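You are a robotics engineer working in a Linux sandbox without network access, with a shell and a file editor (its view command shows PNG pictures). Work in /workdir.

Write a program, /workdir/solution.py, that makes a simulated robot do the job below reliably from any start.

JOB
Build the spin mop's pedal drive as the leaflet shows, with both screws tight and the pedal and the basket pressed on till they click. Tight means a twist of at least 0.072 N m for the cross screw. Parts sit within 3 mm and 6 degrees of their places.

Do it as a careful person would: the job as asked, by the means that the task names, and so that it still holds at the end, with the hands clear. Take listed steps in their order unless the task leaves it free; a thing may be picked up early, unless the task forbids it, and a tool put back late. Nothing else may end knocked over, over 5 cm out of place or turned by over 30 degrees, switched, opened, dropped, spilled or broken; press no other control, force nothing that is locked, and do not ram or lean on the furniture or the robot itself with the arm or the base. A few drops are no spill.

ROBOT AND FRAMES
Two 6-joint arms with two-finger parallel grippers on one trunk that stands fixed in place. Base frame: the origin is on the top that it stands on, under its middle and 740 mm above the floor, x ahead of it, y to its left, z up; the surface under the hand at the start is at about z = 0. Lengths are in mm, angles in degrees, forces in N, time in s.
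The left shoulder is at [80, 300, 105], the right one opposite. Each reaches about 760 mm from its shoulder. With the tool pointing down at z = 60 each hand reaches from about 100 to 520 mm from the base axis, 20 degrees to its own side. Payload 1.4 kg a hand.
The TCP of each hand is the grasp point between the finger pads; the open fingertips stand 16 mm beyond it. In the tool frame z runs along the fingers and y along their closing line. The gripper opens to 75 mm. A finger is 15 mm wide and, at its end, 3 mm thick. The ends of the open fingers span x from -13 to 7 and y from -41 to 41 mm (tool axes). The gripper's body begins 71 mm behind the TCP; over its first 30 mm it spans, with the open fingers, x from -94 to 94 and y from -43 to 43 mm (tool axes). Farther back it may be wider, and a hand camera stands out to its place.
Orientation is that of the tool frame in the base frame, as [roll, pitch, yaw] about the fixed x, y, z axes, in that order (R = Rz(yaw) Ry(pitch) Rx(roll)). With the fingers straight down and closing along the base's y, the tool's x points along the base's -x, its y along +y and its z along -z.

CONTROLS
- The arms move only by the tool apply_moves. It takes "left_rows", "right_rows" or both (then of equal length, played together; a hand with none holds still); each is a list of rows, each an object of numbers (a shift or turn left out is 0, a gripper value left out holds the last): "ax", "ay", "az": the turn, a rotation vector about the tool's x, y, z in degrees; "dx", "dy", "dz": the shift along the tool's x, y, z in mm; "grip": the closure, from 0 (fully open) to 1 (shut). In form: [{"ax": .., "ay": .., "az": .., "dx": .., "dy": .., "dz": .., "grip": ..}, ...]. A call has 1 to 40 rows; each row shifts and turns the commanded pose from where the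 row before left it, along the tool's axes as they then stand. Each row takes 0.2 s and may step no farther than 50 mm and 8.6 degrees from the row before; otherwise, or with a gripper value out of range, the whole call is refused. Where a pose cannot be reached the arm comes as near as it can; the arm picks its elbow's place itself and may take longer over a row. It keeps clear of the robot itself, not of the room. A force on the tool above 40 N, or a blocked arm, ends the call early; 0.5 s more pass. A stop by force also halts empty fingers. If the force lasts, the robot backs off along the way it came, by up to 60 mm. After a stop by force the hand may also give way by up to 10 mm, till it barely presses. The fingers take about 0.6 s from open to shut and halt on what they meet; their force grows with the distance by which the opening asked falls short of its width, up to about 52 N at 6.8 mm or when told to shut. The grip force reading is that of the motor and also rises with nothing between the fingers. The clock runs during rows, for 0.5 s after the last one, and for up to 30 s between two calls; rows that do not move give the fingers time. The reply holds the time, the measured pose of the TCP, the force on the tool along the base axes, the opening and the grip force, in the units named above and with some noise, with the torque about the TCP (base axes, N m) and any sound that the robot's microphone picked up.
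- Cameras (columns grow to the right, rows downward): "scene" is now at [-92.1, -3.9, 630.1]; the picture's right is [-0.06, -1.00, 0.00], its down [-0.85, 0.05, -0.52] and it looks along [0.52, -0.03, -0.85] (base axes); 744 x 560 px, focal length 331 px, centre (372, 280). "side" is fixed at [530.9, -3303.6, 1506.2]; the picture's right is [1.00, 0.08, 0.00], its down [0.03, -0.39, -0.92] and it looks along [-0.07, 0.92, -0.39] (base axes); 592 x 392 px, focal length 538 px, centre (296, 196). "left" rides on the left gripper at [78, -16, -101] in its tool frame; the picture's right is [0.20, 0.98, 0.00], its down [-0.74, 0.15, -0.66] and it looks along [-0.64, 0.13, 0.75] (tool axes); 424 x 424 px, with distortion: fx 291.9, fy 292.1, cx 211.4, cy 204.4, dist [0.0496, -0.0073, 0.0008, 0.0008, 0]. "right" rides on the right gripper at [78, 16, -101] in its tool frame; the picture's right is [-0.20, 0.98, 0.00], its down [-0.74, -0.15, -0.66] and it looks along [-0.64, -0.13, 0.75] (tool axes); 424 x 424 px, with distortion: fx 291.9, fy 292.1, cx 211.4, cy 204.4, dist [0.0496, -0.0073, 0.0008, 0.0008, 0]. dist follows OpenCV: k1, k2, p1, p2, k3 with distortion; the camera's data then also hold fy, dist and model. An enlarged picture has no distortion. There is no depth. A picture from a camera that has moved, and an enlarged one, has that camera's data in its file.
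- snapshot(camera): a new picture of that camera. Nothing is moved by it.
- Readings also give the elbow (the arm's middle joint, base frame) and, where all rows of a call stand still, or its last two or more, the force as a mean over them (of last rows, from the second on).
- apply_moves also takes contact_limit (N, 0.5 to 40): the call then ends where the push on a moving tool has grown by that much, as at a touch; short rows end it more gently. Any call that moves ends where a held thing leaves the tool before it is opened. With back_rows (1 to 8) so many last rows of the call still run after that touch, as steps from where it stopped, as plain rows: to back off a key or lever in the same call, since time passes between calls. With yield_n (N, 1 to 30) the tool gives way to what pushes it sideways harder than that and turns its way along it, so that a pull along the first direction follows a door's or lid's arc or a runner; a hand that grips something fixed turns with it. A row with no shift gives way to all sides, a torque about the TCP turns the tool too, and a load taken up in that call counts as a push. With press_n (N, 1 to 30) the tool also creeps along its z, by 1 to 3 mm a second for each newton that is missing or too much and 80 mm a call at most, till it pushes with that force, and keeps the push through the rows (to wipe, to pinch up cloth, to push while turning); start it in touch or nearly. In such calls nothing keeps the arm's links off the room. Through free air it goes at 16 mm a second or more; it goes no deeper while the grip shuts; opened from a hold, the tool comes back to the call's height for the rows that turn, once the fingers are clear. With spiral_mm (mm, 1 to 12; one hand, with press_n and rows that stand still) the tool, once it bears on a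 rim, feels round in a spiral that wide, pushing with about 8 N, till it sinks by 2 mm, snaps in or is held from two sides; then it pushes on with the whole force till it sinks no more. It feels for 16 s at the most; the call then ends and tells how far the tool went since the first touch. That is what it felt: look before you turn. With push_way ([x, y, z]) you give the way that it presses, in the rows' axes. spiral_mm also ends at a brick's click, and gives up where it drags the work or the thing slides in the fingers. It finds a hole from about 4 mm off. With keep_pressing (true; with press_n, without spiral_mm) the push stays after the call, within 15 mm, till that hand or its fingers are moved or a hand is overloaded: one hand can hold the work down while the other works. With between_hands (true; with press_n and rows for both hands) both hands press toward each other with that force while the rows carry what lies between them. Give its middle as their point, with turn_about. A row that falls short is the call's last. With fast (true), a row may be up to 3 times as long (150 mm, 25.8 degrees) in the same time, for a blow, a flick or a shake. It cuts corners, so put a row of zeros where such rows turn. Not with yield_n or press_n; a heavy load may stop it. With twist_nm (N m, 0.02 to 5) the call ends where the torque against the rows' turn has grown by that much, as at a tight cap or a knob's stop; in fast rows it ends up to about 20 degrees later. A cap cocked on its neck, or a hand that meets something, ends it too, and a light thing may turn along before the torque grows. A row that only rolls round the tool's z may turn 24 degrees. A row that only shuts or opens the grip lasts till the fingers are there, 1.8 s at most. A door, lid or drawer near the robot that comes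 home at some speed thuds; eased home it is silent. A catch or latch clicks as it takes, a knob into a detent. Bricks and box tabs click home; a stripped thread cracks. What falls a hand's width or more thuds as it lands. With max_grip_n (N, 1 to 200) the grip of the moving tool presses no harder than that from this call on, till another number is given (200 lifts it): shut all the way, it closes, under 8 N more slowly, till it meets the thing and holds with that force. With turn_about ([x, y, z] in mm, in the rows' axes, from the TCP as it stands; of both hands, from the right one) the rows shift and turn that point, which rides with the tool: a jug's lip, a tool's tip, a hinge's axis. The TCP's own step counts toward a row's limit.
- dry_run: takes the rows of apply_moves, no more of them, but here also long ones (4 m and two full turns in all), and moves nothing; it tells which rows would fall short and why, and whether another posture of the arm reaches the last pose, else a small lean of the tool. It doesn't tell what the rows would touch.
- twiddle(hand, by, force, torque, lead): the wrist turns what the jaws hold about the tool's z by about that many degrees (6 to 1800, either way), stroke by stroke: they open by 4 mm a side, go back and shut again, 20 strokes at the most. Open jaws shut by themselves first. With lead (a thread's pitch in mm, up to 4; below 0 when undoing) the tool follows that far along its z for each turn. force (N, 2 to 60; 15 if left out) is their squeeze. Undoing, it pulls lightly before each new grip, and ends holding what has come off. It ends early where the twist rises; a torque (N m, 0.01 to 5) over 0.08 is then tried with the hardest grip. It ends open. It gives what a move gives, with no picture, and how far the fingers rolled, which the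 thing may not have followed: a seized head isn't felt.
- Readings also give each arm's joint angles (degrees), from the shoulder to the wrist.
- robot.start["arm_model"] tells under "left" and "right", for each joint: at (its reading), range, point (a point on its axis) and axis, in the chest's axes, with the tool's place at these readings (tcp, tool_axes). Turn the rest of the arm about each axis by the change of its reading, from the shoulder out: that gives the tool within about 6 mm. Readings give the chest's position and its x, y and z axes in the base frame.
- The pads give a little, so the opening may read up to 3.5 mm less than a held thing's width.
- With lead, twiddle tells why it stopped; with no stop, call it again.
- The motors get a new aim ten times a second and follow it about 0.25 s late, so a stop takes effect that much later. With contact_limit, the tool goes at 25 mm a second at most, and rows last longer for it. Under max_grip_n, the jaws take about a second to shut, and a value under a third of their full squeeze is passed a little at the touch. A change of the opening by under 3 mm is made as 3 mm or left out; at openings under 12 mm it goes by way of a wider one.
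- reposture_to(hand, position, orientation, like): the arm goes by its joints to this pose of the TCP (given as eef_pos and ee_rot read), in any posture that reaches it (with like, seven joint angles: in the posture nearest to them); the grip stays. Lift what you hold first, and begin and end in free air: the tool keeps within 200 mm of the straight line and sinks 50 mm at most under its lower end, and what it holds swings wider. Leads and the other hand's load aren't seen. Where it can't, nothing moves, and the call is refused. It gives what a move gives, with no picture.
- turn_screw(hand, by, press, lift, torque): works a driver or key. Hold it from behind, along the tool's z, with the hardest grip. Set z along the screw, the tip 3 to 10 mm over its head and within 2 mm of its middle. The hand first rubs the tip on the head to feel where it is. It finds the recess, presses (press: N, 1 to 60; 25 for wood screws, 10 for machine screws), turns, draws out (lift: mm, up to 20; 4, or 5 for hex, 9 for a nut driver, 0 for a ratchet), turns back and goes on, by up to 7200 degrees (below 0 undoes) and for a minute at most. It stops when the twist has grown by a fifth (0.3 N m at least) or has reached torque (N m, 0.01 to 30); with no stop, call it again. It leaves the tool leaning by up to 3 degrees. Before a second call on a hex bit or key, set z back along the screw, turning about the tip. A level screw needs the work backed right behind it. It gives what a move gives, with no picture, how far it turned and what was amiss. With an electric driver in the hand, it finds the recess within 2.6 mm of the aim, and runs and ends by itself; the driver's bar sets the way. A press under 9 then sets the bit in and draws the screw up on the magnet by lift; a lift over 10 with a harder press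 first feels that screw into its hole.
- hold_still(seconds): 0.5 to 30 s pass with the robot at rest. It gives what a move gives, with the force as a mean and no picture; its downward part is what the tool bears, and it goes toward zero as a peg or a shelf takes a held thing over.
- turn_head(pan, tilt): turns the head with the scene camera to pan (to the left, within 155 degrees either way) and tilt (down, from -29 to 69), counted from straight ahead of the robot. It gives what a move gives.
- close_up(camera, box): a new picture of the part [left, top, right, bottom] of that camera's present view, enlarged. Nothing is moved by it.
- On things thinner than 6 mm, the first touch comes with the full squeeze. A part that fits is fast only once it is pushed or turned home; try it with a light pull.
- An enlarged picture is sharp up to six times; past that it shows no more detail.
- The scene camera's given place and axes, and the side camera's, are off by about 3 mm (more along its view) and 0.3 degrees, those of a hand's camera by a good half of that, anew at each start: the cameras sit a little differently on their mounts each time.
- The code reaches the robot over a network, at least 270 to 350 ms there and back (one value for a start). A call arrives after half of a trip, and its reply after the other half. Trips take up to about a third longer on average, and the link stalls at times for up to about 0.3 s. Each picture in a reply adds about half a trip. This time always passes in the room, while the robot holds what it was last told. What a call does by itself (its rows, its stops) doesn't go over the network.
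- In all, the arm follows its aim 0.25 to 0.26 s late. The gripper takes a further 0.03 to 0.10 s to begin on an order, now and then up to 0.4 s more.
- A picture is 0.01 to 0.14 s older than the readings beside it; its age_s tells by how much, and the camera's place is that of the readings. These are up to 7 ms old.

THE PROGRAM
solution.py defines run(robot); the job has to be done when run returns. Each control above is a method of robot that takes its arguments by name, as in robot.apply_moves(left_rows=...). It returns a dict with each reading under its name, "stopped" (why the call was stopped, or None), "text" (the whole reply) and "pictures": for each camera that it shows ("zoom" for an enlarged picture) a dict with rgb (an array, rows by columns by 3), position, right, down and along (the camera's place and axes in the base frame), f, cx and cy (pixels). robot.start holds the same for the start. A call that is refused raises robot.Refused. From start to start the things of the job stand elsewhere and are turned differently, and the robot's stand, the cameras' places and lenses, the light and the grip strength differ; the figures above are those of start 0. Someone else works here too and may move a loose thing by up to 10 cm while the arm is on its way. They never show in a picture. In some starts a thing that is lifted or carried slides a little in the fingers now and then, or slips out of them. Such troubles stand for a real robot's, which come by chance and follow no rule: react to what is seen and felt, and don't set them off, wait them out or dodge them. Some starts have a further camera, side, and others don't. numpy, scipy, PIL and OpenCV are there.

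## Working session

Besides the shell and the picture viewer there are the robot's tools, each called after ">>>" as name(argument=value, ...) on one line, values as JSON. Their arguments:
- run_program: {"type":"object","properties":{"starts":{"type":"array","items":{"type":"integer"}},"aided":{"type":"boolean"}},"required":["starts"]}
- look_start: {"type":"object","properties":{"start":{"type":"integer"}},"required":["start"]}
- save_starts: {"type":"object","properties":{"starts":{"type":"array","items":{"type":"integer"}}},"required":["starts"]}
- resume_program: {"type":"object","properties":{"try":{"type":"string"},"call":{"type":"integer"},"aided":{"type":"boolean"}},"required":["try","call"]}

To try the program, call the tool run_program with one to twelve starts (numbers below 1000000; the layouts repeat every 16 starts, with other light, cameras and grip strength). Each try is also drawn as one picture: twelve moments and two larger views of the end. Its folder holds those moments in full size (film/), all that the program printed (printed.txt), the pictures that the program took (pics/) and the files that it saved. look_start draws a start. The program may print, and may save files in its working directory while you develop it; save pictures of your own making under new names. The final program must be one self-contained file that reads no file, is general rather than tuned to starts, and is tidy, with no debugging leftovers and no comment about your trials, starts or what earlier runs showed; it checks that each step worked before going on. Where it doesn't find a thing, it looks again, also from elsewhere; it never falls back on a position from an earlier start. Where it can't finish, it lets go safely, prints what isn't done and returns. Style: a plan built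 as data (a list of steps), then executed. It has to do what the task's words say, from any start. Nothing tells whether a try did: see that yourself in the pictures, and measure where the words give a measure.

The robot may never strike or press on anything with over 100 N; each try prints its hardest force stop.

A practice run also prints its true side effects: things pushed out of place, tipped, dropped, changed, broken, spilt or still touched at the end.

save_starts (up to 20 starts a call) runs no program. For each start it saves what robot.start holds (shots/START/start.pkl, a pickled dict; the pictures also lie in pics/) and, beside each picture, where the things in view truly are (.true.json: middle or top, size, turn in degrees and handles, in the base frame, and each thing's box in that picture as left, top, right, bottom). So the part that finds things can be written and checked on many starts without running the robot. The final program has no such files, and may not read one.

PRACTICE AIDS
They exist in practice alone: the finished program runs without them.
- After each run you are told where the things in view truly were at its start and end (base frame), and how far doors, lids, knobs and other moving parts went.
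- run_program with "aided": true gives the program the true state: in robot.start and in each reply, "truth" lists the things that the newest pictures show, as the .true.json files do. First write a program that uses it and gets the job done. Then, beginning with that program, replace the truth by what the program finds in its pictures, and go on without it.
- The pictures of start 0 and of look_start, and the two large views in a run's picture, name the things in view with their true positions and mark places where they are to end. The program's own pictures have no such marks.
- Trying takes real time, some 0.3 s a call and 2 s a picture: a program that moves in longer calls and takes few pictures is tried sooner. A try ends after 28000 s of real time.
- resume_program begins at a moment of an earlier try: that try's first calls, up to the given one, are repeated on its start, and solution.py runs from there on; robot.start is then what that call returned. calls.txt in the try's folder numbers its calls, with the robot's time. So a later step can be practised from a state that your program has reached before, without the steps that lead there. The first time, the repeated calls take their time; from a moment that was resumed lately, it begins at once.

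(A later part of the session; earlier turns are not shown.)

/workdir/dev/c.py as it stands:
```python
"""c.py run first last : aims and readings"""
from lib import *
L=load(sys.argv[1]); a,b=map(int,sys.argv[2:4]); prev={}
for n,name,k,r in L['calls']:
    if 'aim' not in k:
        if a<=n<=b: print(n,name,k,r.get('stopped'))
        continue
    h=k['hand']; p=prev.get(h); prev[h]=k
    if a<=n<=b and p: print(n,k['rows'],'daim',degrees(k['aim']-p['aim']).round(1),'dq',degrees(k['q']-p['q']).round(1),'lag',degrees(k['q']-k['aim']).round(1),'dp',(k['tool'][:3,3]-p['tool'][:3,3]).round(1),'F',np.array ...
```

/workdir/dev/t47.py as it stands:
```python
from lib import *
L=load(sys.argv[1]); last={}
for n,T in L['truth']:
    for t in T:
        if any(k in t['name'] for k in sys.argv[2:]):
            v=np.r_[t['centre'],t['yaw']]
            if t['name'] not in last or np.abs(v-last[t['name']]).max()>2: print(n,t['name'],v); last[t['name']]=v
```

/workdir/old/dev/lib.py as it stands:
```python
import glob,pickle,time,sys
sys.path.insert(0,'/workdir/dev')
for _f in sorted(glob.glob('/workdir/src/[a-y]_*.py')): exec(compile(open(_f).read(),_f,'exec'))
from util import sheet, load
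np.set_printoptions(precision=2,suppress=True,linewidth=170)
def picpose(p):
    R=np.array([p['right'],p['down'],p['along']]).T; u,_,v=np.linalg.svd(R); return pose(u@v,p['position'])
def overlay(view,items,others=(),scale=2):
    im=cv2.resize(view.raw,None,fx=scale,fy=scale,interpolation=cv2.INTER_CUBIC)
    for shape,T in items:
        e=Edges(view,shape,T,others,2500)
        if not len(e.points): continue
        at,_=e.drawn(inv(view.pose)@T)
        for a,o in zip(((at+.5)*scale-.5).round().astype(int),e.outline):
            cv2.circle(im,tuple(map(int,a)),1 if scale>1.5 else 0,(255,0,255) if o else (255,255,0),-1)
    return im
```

```bash
cd /workdir/dev && python c.py 043_start0 294 310 | cut -c1-200; python t47.py 043_start0 "gear cover" "cross screw" | tail -22 | cut -c1-200; python v.py 043_start0 291 292 294 295 307 308
```

```text
296 4 daim [-1.6  2.4  4.1 -7.8  1.5 -2. ] dq [-1.3  2.1  3.4 -7.1  1.4 -1.6] lag [ 0.2 -0.4 -0.7  0.9 -0.1  0.4] dp [  1.   -2.9 -14.4] F [1. 0. 2.] w 7.8
298 7 daim [ 0.2 -0.6 -0.7  0.5  0.6  0.4] dq [ 0.1 -0.   0.1 -0.2  0.6  0.1] lag [ 0.   0.2  0.   0.1 -0.1  0.1] dp [1.3 1.1 0.3] F [ 0. -0. -1.] w 7.8
299 7 daim [ 0.   0.   0.  -0.1 -0.   0.1] dq [ 0.1 -0.   0.1 -0.  -0.5 -0. ] lag [ 0.1  0.2  0.1  0.2 -0.5 -0. ] dp [-0.9 -0.8 -0.2] F [ 1. -1. -0.] w 7.8
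300 3 daim [ 0.1  1.2  0.1 -0.1 -0.3 -0. ] dq [-0.1  0.3  0.  -0.   0.4  0.1] lag [-0.1 -0.7 -0.   0.2  0.1  0.1] dp [ 0.4  0.8 -1.9] F [-1.  2.  1.] w 7.8
301 3 daim [ 0.   0.8 -0.   0.  -0.2 -0.1] dq [ 0.2  1.1 -0.  -0.  -0.1 -0.1] lag [ 0.1 -0.5 -0.1  0.2  0.2  0.1] dp [-0.8 -0.2 -6.8] F [-2.  1.  2.] w 7.8
302 3 daim [-0.1  0.2  0.   0.   0.1  0. ] dq [-0.2  0.1  0.   0.1  0.   0. ] lag [-0.1 -0.6 -0.   0.3  0.1  0.1] dp [-0.2  0.8 -1.5] F [-0.  1.  1.] w 7.8
303 1 daim [-0.  -0.8  0.  -0.   0.1  0.1] dq [-0.1 -0.1  0.  -0.1  0.2  0. ] lag [-0.1  0.2 -0.   0.3  0.2  0.1] dp [-0.  -0.   0.2] F [ 1. -0.  0.] w 7.8
304 1 daim [0. 0. 0. 0. 0. 0.] dq [ 0.3  0.  -0.1 -0.3 -0.1 -0.1] lag [ 0.2  0.2 -0.1 -0.   0.1 -0.1] dp [ 0.7 -0.8  1. ] F [-0. -1.  0.] w 12.8
305 3 daim [ 0.  -2.4  0.   0.   0.   0. ] dq [-0.2 -2.1 -0.   0.5  0.2  0.1] lag [ 0.   0.5 -0.1  0.5  0.3  0. ] dp [ 0.5  0.5 12.2] F [ 2. -1. -2.] w 12.8
306 8 daim [ 0.8 -8.8  3.4  6.1 -0.4 -0.5] dq [ 0.3 -8.6  2.7  5.3 -0.3 -0.1] lag [-0.4  0.8 -0.7 -0.3  0.4  0.4] dp [-20.7  14.5  19.2] F [ 2. -2. -0.] w 12.8
309 reposture_to {'hand': 'left', 'position': [366.5, 72.6, 97.4], 'orientation': [-174.3, 60.6, 147.5]} None
310 18 daim [-17.2  16.7 -24.   35.6  11.9 -94.8] dq [-16.7  15.5 -22.6  35.3  11.4 -94.8] lag [ 0.1 -0.4  0.7 -0.6 -0.1  0.4] dp [ -2.2 -46.3  -2. ] F [-2.  3. -0.] w 12.8
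294 cross screw [396.  56.  68. 128.]
297 cross screw [397.  53.  53. 127.]
307 gear cover [401. -81.  32. -78.]
307 cross screw [ 491.   52.    9. -155.]
338 cross screw [ 256. -410.    3.  105.]
339 cross screw [ 491.   52.    9. -155.]
346 cross screw [ 256. -410.    3.  105.]
347 cross screw [ 491.   52.    9. -155.]
361 cross screw [ 256. -410.    3.  105.]
362 cross screw [ 491.   52.    9. -155.]
367 cross screw [ 256. -410.    3.  105.]
370 cross screw [ 491.   52.    9. -155.]
373 cross screw [ 256. -410.    3.  105.]
374 cross screw [ 491.   52.    9. -155.]
380 cross screw [ 256. -410.    3.  105.]
381 cross screw [ 491.   52.    9. -155.]
382 cross screw [ 256. -410.    3.  105.]
383 cross screw [ 491.   52.    9. -155.]
384 cross screw [ 256. -410.    3.  105.]
385 cross screw [ 491.   52.    9. -155.]
386 cross screw [ 256. -410.    3.  105.]
387 cross screw [ 491.   52.    9. -155.]
```

View /workdir/pics/a.png

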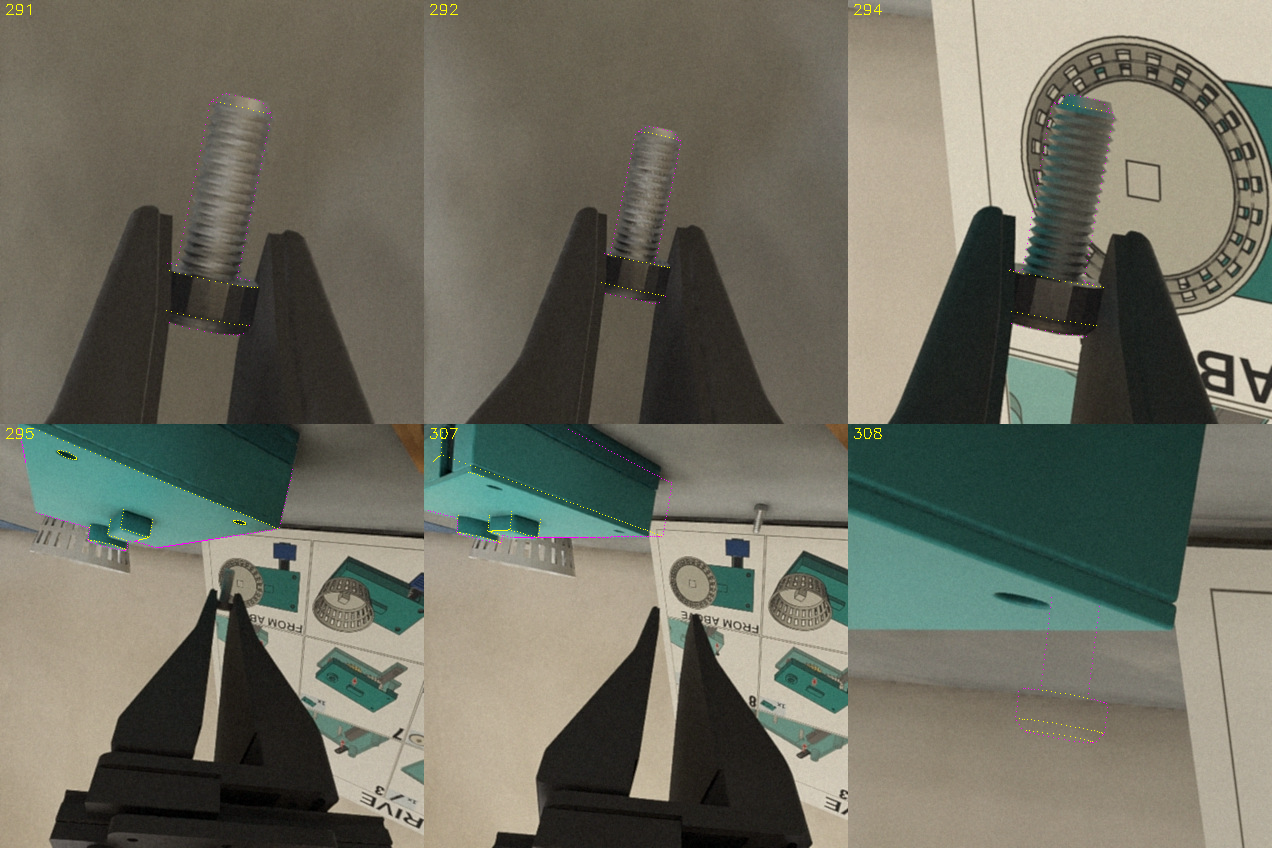

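```bash
cd /workdir; ls; ls src dev; wc -l src/*.py; ls runs | tail -30
```

```text
dev
k0.py
mont.py
old
pics
runs
shots
solution.py
src
src_041
src_042
src_043
start0
dev:
ba.py
bp.py
build.py
c.py
cal.pkl
cal.py
d1.txt
d2.txt
dry.py
e1.py
e2.py
e3.py
e4.py
e5.py
e6.py
ed1.py
ed2.py
ed3.py
fr.py
geo.py
hook.py
kc.py
kc2.py
kin0.py
lg.sh
lib.py
m1.py
m10.py
m11.py
m12.py
m13.py
m14.py
m15.py
m16.py
m2.py
m3.py
m4.py
m5.py
m6.py
m7.py
m8.py
m9.py
mem.py
parts.pkl
parts.py
parts2.pkl
parts2.py
parts3.pkl
parts3.py
plan.py
poses.pkl
poses2.pkl
rt.py
s1.py
s2.py
s3.py
s4.py
s5.py
s6.py
s7.py
s8.py
simtest.py
sub.py
t1.py
t10.py
t11.py
t12.py
t13.py
t14.py
t15.py
t16.py
t17.py
t18.py
t19.py
t2.py
t20.py
t22.py
t23.py
t24.py
t25.py
t26.py
t3.py
t30.py
t31.py
t32.py
t33.py
t34.py
t35.py
t36.py
t37.py
t4.py
t40.py
t41.py
t42.py
t43.py
t44.py
t45.py
t46.py
t47.py
t48.py
t5.py
t50.py
t51.py
t52.py
t6.py
t7.py
t8.py
t9.py
tr.py
util.py
v.py

src:
a_base.py
b_kin.py
c_shape.py
d_parts.py
e_see.py
f_body.py
g_model.py
h_arm.py
i_bench.py
j_move.py
k_hand.py
l_hand.py
m_job.py
n_screw.py
o_work.py
y_plan.py
z_run.py
   113 src/a_base.py
    58 src/b_kin.py
   126 src/c_shape.py
   223 src/d_parts.py
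   301 src/e_see.py
    95 src/f_body.py
   103 src/g_model.py
   233 src/h_arm.py
   328 src/i_bench.py
   154 src/j_move.py
   123 src/k_hand.py
   176 src/l_hand.py
   289 src/m_job.py
   216 src/n_screw.py
    79 src/o_work.py
    32 src/y_plan.py
    11 src/z_run.py
  2660 total
036_start16
037_start16
038_start16
039_start16
040_start16
041_start16
042_start16
042_start17
042_start18
042_start19
042_start20
042_start21
042_start22
042_start23
042_start24
042_start25
042_start26
042_start27
043_start0
043_start1
043_start10
043_start11
043_start14
043_start2
043_start3
043_start4
043_start5
043_start6
043_start8
043_start9
```

```bash
cd /workdir; cat dev/build.py; cat dev/hook.py 2>/dev/null | head -250; cat dev/m16.py; cat dev/m3.py
```

```text
"""build.py [dev main file] [try state-label]   (no args: the final program)"""
import sys,glob,pickle,base64,zlib
src='\n\n'.join(open(f).read().strip('\n')+'\n' for f in sorted(glob.glob('/workdir/src/[a-z]_*.py')))
if len(sys.argv)>1:
    src+='\n\n'+open('/workdir/dev/hook.py').read()+'\n_BLOB = None\n'
    src+='_STARTS = '+repr({tuple(map(float,pickle.load(open(f,'rb'))['pictures']['scene']['position'])):int(f.split('/')[-2]) for f in glob.glob('/workdir/shots/*/start.pkl')})+'\n'
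    if len(sys.argv)>2:
        sys.path.insert(0,'/workdir/dev'); import util; blob=util.load(sys.argv[2])['states'][sys.argv[3]]
        src+=f"_LABEL = {sys.argv[3]!r}\n_BLOB = _zl.decompress(_b64.b64decode({base64.b64encode(zlib.compress(blob))!r}))\n"
        print('resume at call',pickle.loads(blob)['n'])
    src+=open('/workdir/dev/'+sys.argv[1]).read()+'\nrun = _guard(run)\n'
compile(src,'solution.py','exec'); open('/workdir/solution.py','w').write(src)
# ---------------------------------------------------------------- DEV HOOK
import pickle as _pk, time as _time, base64 as _b64, zlib as _zl, traceback as _tb
np.set_printoptions(precision=2, suppress=True, linewidth=200)
class _Dev:
    n = 0; t = 0; fits = []; calls = []; states = {}; log = None; truth = []; pics = {}; reads = {}; last = None; cap = 1e9; wall = 1e9; t0 = _time.time()
class _Cap(BaseException): pass
def say(*a):
    if _Dev.log is None: _Dev.log = open('log.txt', 'w')
    print(f'[{_Dev.n} {_Dev.t:.0f}s]', *a, file=_Dev.log, flush=True)
class _Spy:
    def __init__(s, robot): s._r, s.start, s.Refused = robot, robot.start, robot.Refused
    def __getattr__(s, name):
        def call(**k):
            if _Dev.t > _Dev.cap or _time.time() - _Dev.t0 > 60 * _Dev.wall: raise _Cap()
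            if len(_Dev.pics) > 20: _save()
            r = getattr(s._r, name)(**k); _Dev.n += 1; _Dev.t = r.get('t', _Dev.t)
            if name != 'close_up':
                _Dev.calls.append((_Dev.n, name, {a: b for a, b in k.items() if 'rows' not in a}, {a: b for a, b in r.items() if a not in ('pictures', 'truth')}))
                odd = {a: b for a, b in r.items() if b and a not in ('t', 'text', 'pictures', 'truth', 'stops so far') and not a.startswith(('left_', 'right_', 'chest', 'head')) and 'allow a turn' not in a}
                if odd: say('  reply', name, odd)
            else:
                r['pictures']['zoom']['n'] = _Dev.n; _Dev.pics[_Dev.n] = cv2.imencode('.jpg', r['pictures']['zoom']['rgb'], [cv2.IMWRITE_JPEG_QUALITY, 93, cv2.IMWRITE_JPEG_SAMPLING_FACTOR, cv2.IMWRITE_JPEG_SAMPLING_FACTOR_444])[1]
                if 'truth' in r: _Dev.truth.append((_Dev.n, r['truth'])); _Dev.last = r['truth']
                _Dev.reads[_Dev.n] = dict({a: b for a, b in r.items() if a not in ('pictures', 'truth')}, cam={a: b for a, b in r['pictures']['zoom'].items() if a != 'rgb'})
            return r
        return call
_view_init = View.__init__
def _vi(self, picture, *a, **k):
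    _view_init(self, picture, *a, **k); self.n = picture.get('n', -1)
View.__init__ = _vi
_fitted = Bench.fitted
def _f(self, view, thing, starts, reach, spread, *a, **k):
    f = _fitted(self, view, thing, starts, reach, spread, *a, **k)
    if view.size[0] < 800:
        arm = self.arms.get(view.camera)
        _Dev.fits.append(dict(n=view.n, name=thing.name, cam=view.camera, f=view.f, centre=view.centre, pose=view.pose, white=view.white, covers=[c.astype(np.float32) for c in view.covers],
            starts=np.array(starts), reach=reach, spread=spread, found=f.pose, merit=(f.outline, f.edges, f.share), held=isinstance(thing.parent, Arm),
            axes=thing.parent.pose[:3, :3] if thing.parent else np.eye(3), others=[(t.name, t.pose) for t in self.known(thing)], hand=arm and (arm.width, arm.pose)))
        c = thing.kind.shape.centre; d = carry(f.pose, c) - carry(starts[0], c); r = degrees(Rotation.from_matrix(f.pose[:3, :3] @ starts[0][:3, :3].T).as_rotvec())
        if isinstance(thing.parent, Arm): d, r = d @ thing.parent.pose[:3, :3], r @ thing.parent.pose[:3, :3]
        if view.camera != 'scene' or f.merit > .55: say(f'  fit {view.camera} {thing.name}{" (held)" if isinstance(thing.parent, Arm) else ""} {f.outline:.2f}/{f.edges:.2f} sh{f.share:.2f} d', d.round(1), 'r', r.round(1))
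    return f
Bench.fitted = _f
_send = Arm.send
def _s(self, aims, *a, **k):
    ok = _send(self, aims, *a, **k); _Dev.calls and _Dev.calls[-1][2].update(hand=self.hand, aim=aims[-1], q=self.q, rows=len(aims), tool=self.pose); return ok
Arm.send = _s
def _dump(b, label):
    key = lambda p: None if p is None else ('arm', p.hand) if isinstance(p, Arm) else ('thing', p.name)
    plain = lambda o, *skip: {k: v for k, v in vars(o).items() if k not in skip}
    _Dev.states[label] = _pk.dumps(dict(n=_Dev.n, model=plain(b.model, 'sightings'), sightings=[vars(s) for s in b.model.sightings], clutter=np.packbits(b.clutter.taken),
        arms={h: dict(plain(a, 'robot', 'model', 'load', 'reply', 'grasp'), load=a.load and a.load.name, grasp=a.grasp and (a.grasp.width,a.grasp.centre,a.grasp.force)) for h, a in b.arms.items()},
        things={k: dict(plain(t, 'kind', 'parent'), parent=key(t.parent), lie=t.kind.lie) for k, t in b.things.items()},
        lenses={k: dict(f=v.f, cx=v.centre[0] + .5, cy=v.centre[1] + .5, size=v.size, white=v.white) for k, v in b.lenses.items()},
        rest=plain(b, 'robot', 'model', 'clutter', 'arms', 'things', 'lenses', 'plan')))
    say('=== STATE', label, 'wall', round((_time.time() - _Dev.t0) / 60, 1))
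def _restore(cls, robot, blob):
    S = _pk.loads(blob); b = cls.__new__(cls); b.robot = robot; _Dev.n = S['n']
    b.model = Calibration.__new__(Calibration); vars(b.model).update(S['model']); b.model.sightings = [Sighting(**s) for s in S['sightings']]
    b.clutter = Clutter(); b.clutter.taken = np.unpackbits(S['clutter'])[:b.clutter.taken.size].reshape(Clutter.SIZE) > 0
    b.clutter.apart = cv2.distanceTransform((~b.clutter.taken).astype(np.uint8), cv2.DIST_L2, 5).clip(0, 250) * Clutter.CELL
    b.lenses = {k: View(dict(v, rgb=np.zeros((*v['size'][::-1], 3), np.uint8)), np.eye(4), v['white']) for k, v in S['lenses'].items()}
    table = kinds(); b.things = {k: Thing(k, table[k.rstrip(' 12')]) for k in S['things']}; b.arms = {}
    for h, a in S['arms'].items():
        arm = b.arms[h] = Arm(robot, h, b.model); vars(arm).update(a); arm.load = b.things.get(a['load']); arm.grasp = a.get('grasp') and Grasp((a['grasp']+(None,))[1], 0, a['grasp'][0], ())
    for k, t in S['things'].items():
        vars(b.things[k]).update(t); b.things[k].kind.lie = t.get('lie', b.things[k].kind.lie); p = t['parent']; b.things[k].parent = p and (b.arms if p[0] == 'arm' else b.things)[p[1]]
    vars(b).update(S['rest']); b.plan = PLAN; return b
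def _save():
    _pk.dump(dict(fits=_Dev.fits, calls=_Dev.calls, states=_Dev.states, truth=_Dev.truth, pics=_Dev.pics, reads=_Dev.reads), open('log.pkl', 'ab'))
    for k in ('fits', 'calls', 'states', 'truth', 'pics', 'reads'): getattr(_Dev, k).clear()
def _guard(f):
    def run(robot):
        t0 = _time.process_time()
        try: f(_Spy(robot))
        except _Cap: say('TIME CAP'); print('TIME CAP')
        except Exception: say(_tb.format_exc()); print(_tb.format_exc().strip().split(chr(10))[-1])
        say('cpu', _time.process_time() - t0, 'rss', __import__('resource').getrusage(0).ru_maxrss >> 10); _save()
    return run
def rel(b,step):
    x=b.offset(step); return np.r_[x[:3],degrees(x[3:])].round(1)
def tru(b,cam,screw):
    if not _Dev.last: return ''
    T=_Dev.last; c=[t for t in T if t['name']=='gear cover']; s=[t for t in T if t['name'].startswith('cross screw') and 'driver' not in t['name'] and norm(np.array(t['centre'][:2])-screw.middle[:2])<30]
    return (s and c and round((s[0]['yaw']-c[0]['yaw'])%360)),c and c[0]['yaw'],s and s[0]['centre']

def run(robot):
    n=16+_STARTS.get(tuple(map(float,robot.start['pictures']['scene']['position'])),100); say('start',n); _Dev.cap=950; _Dev.wall=55
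    b=Worker(robot,PLAN); b.get_ready(); b.ATTEMPTS=3
    steps=[0,1,4,6,14,15] if n in (21,22,25,26) else [0,4,5,2] if n==27 else [1,2,6] if n==24 else [0,1,2,6,7,9,11,13] if n==20 else [0,6,7,9,11,13]
    if n in (22,26):
        push=Arm.push; Arm.push=lambda s,*a: None if s.load else push(s,*a)
    drops={'spindle','white gear','spring'} if n==27 else {'bar','spring','cover'} if n==24 else set()
    bring=Builder.bring; pick=Handler.pick
    def drop(arm):
        drops.remove(arm.load.name); arm.set_fingers(arm.grasp.width+14); raise Trouble('dropped on purpose')
    def bring2(s,step):
        arm=bring(s,step)
        if step.part in drops:
            arm.line(pose(at=s.things['housing'].pose[:3,:3]@[24,-12,0])@arm.pose); drop(arm)
        return arm
    def pick2(s,thing,hold):
        pick(s,thing,hold); arm=hold.arm
        if thing.name in drops and thing.name=='spindle':
            arm.line(max((raised(arm.pose,25)@spin(radians(a),k) for a in (50,-50) for k in (0,1)),key=lambda T:-lean_of(T@pose(DOWN))-10*(leeway(arm.joints_for(T))<0.05))); drop(arm)
        if thing.name in drops and thing.name=='spring' and n==24:
            sp,room=s.free_spots(thing,1); d=sp[:,:3,3]-thing.middle; k=np.argmin(norm(d,axis=1)-2*np.minimum(room,50)); arm.line(shift(*d[k,:2])@arm.pose); drop(arm)
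    Builder.bring=bring2; Handler.pick=pick2
    for k in steps:
        step=PLAN[k]
        if step.mate=='yellow gear' or k==2 and 1 not in steps: step=replace(step,mate=None)
        _dump(b,f'{k} {step.part}')
        try: b.perform(step)
        except Trouble as t:
            print('GAVE UP at',k,t); say('GAVE UP',t); b.wind_up()
            if k in (6,7): break
    _dump(b,'end'); print('END'); b.wind_up()
def rel(b,step):
    x=b.offset(step); return np.r_[x[:3],degrees(x[3:])].round(1)
def tru(b,cam,screw):
    if not _Dev.last: return ''
    T=_Dev.last; c=[t for t in T if t['name']=='gear cover']; s=[t for t in T if t['name'].startswith('cross screw') and 'driver' not in t['name'] and norm(np.array(t['centre'][:2])-screw.middle[:2])<30]
    return (s and c and round((s[0]['yaw']-c[0]['yaw'])%360)),c and c[0]['yaw'],s and s[0]['centre']
def run(robot):
    first=0
    if _BLOB: b=_restore(Worker,robot,_BLOB); first=int(_LABEL.split()[0]) if _LABEL[0].isdigit() else _FIRST
    else: b=Worker(robot,PLAN); b.get_ready()
    b.ATTEMPTS=_ATTEMPTS
    try:
        for k,step in list(enumerate(PLAN))[first:]:
            if k in _SKIP: continue
            _dump(b,f'{k} {step.part}')
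            b.perform(step)
        _dump(b,'end'); print('ALL DONE')
    except Trouble as t: print('GAVE UP at',k,t); say('GAVE UP',t)
    b.wind_up()
_ATTEMPTS=3; _SKIP=(); _FIRST=0
```

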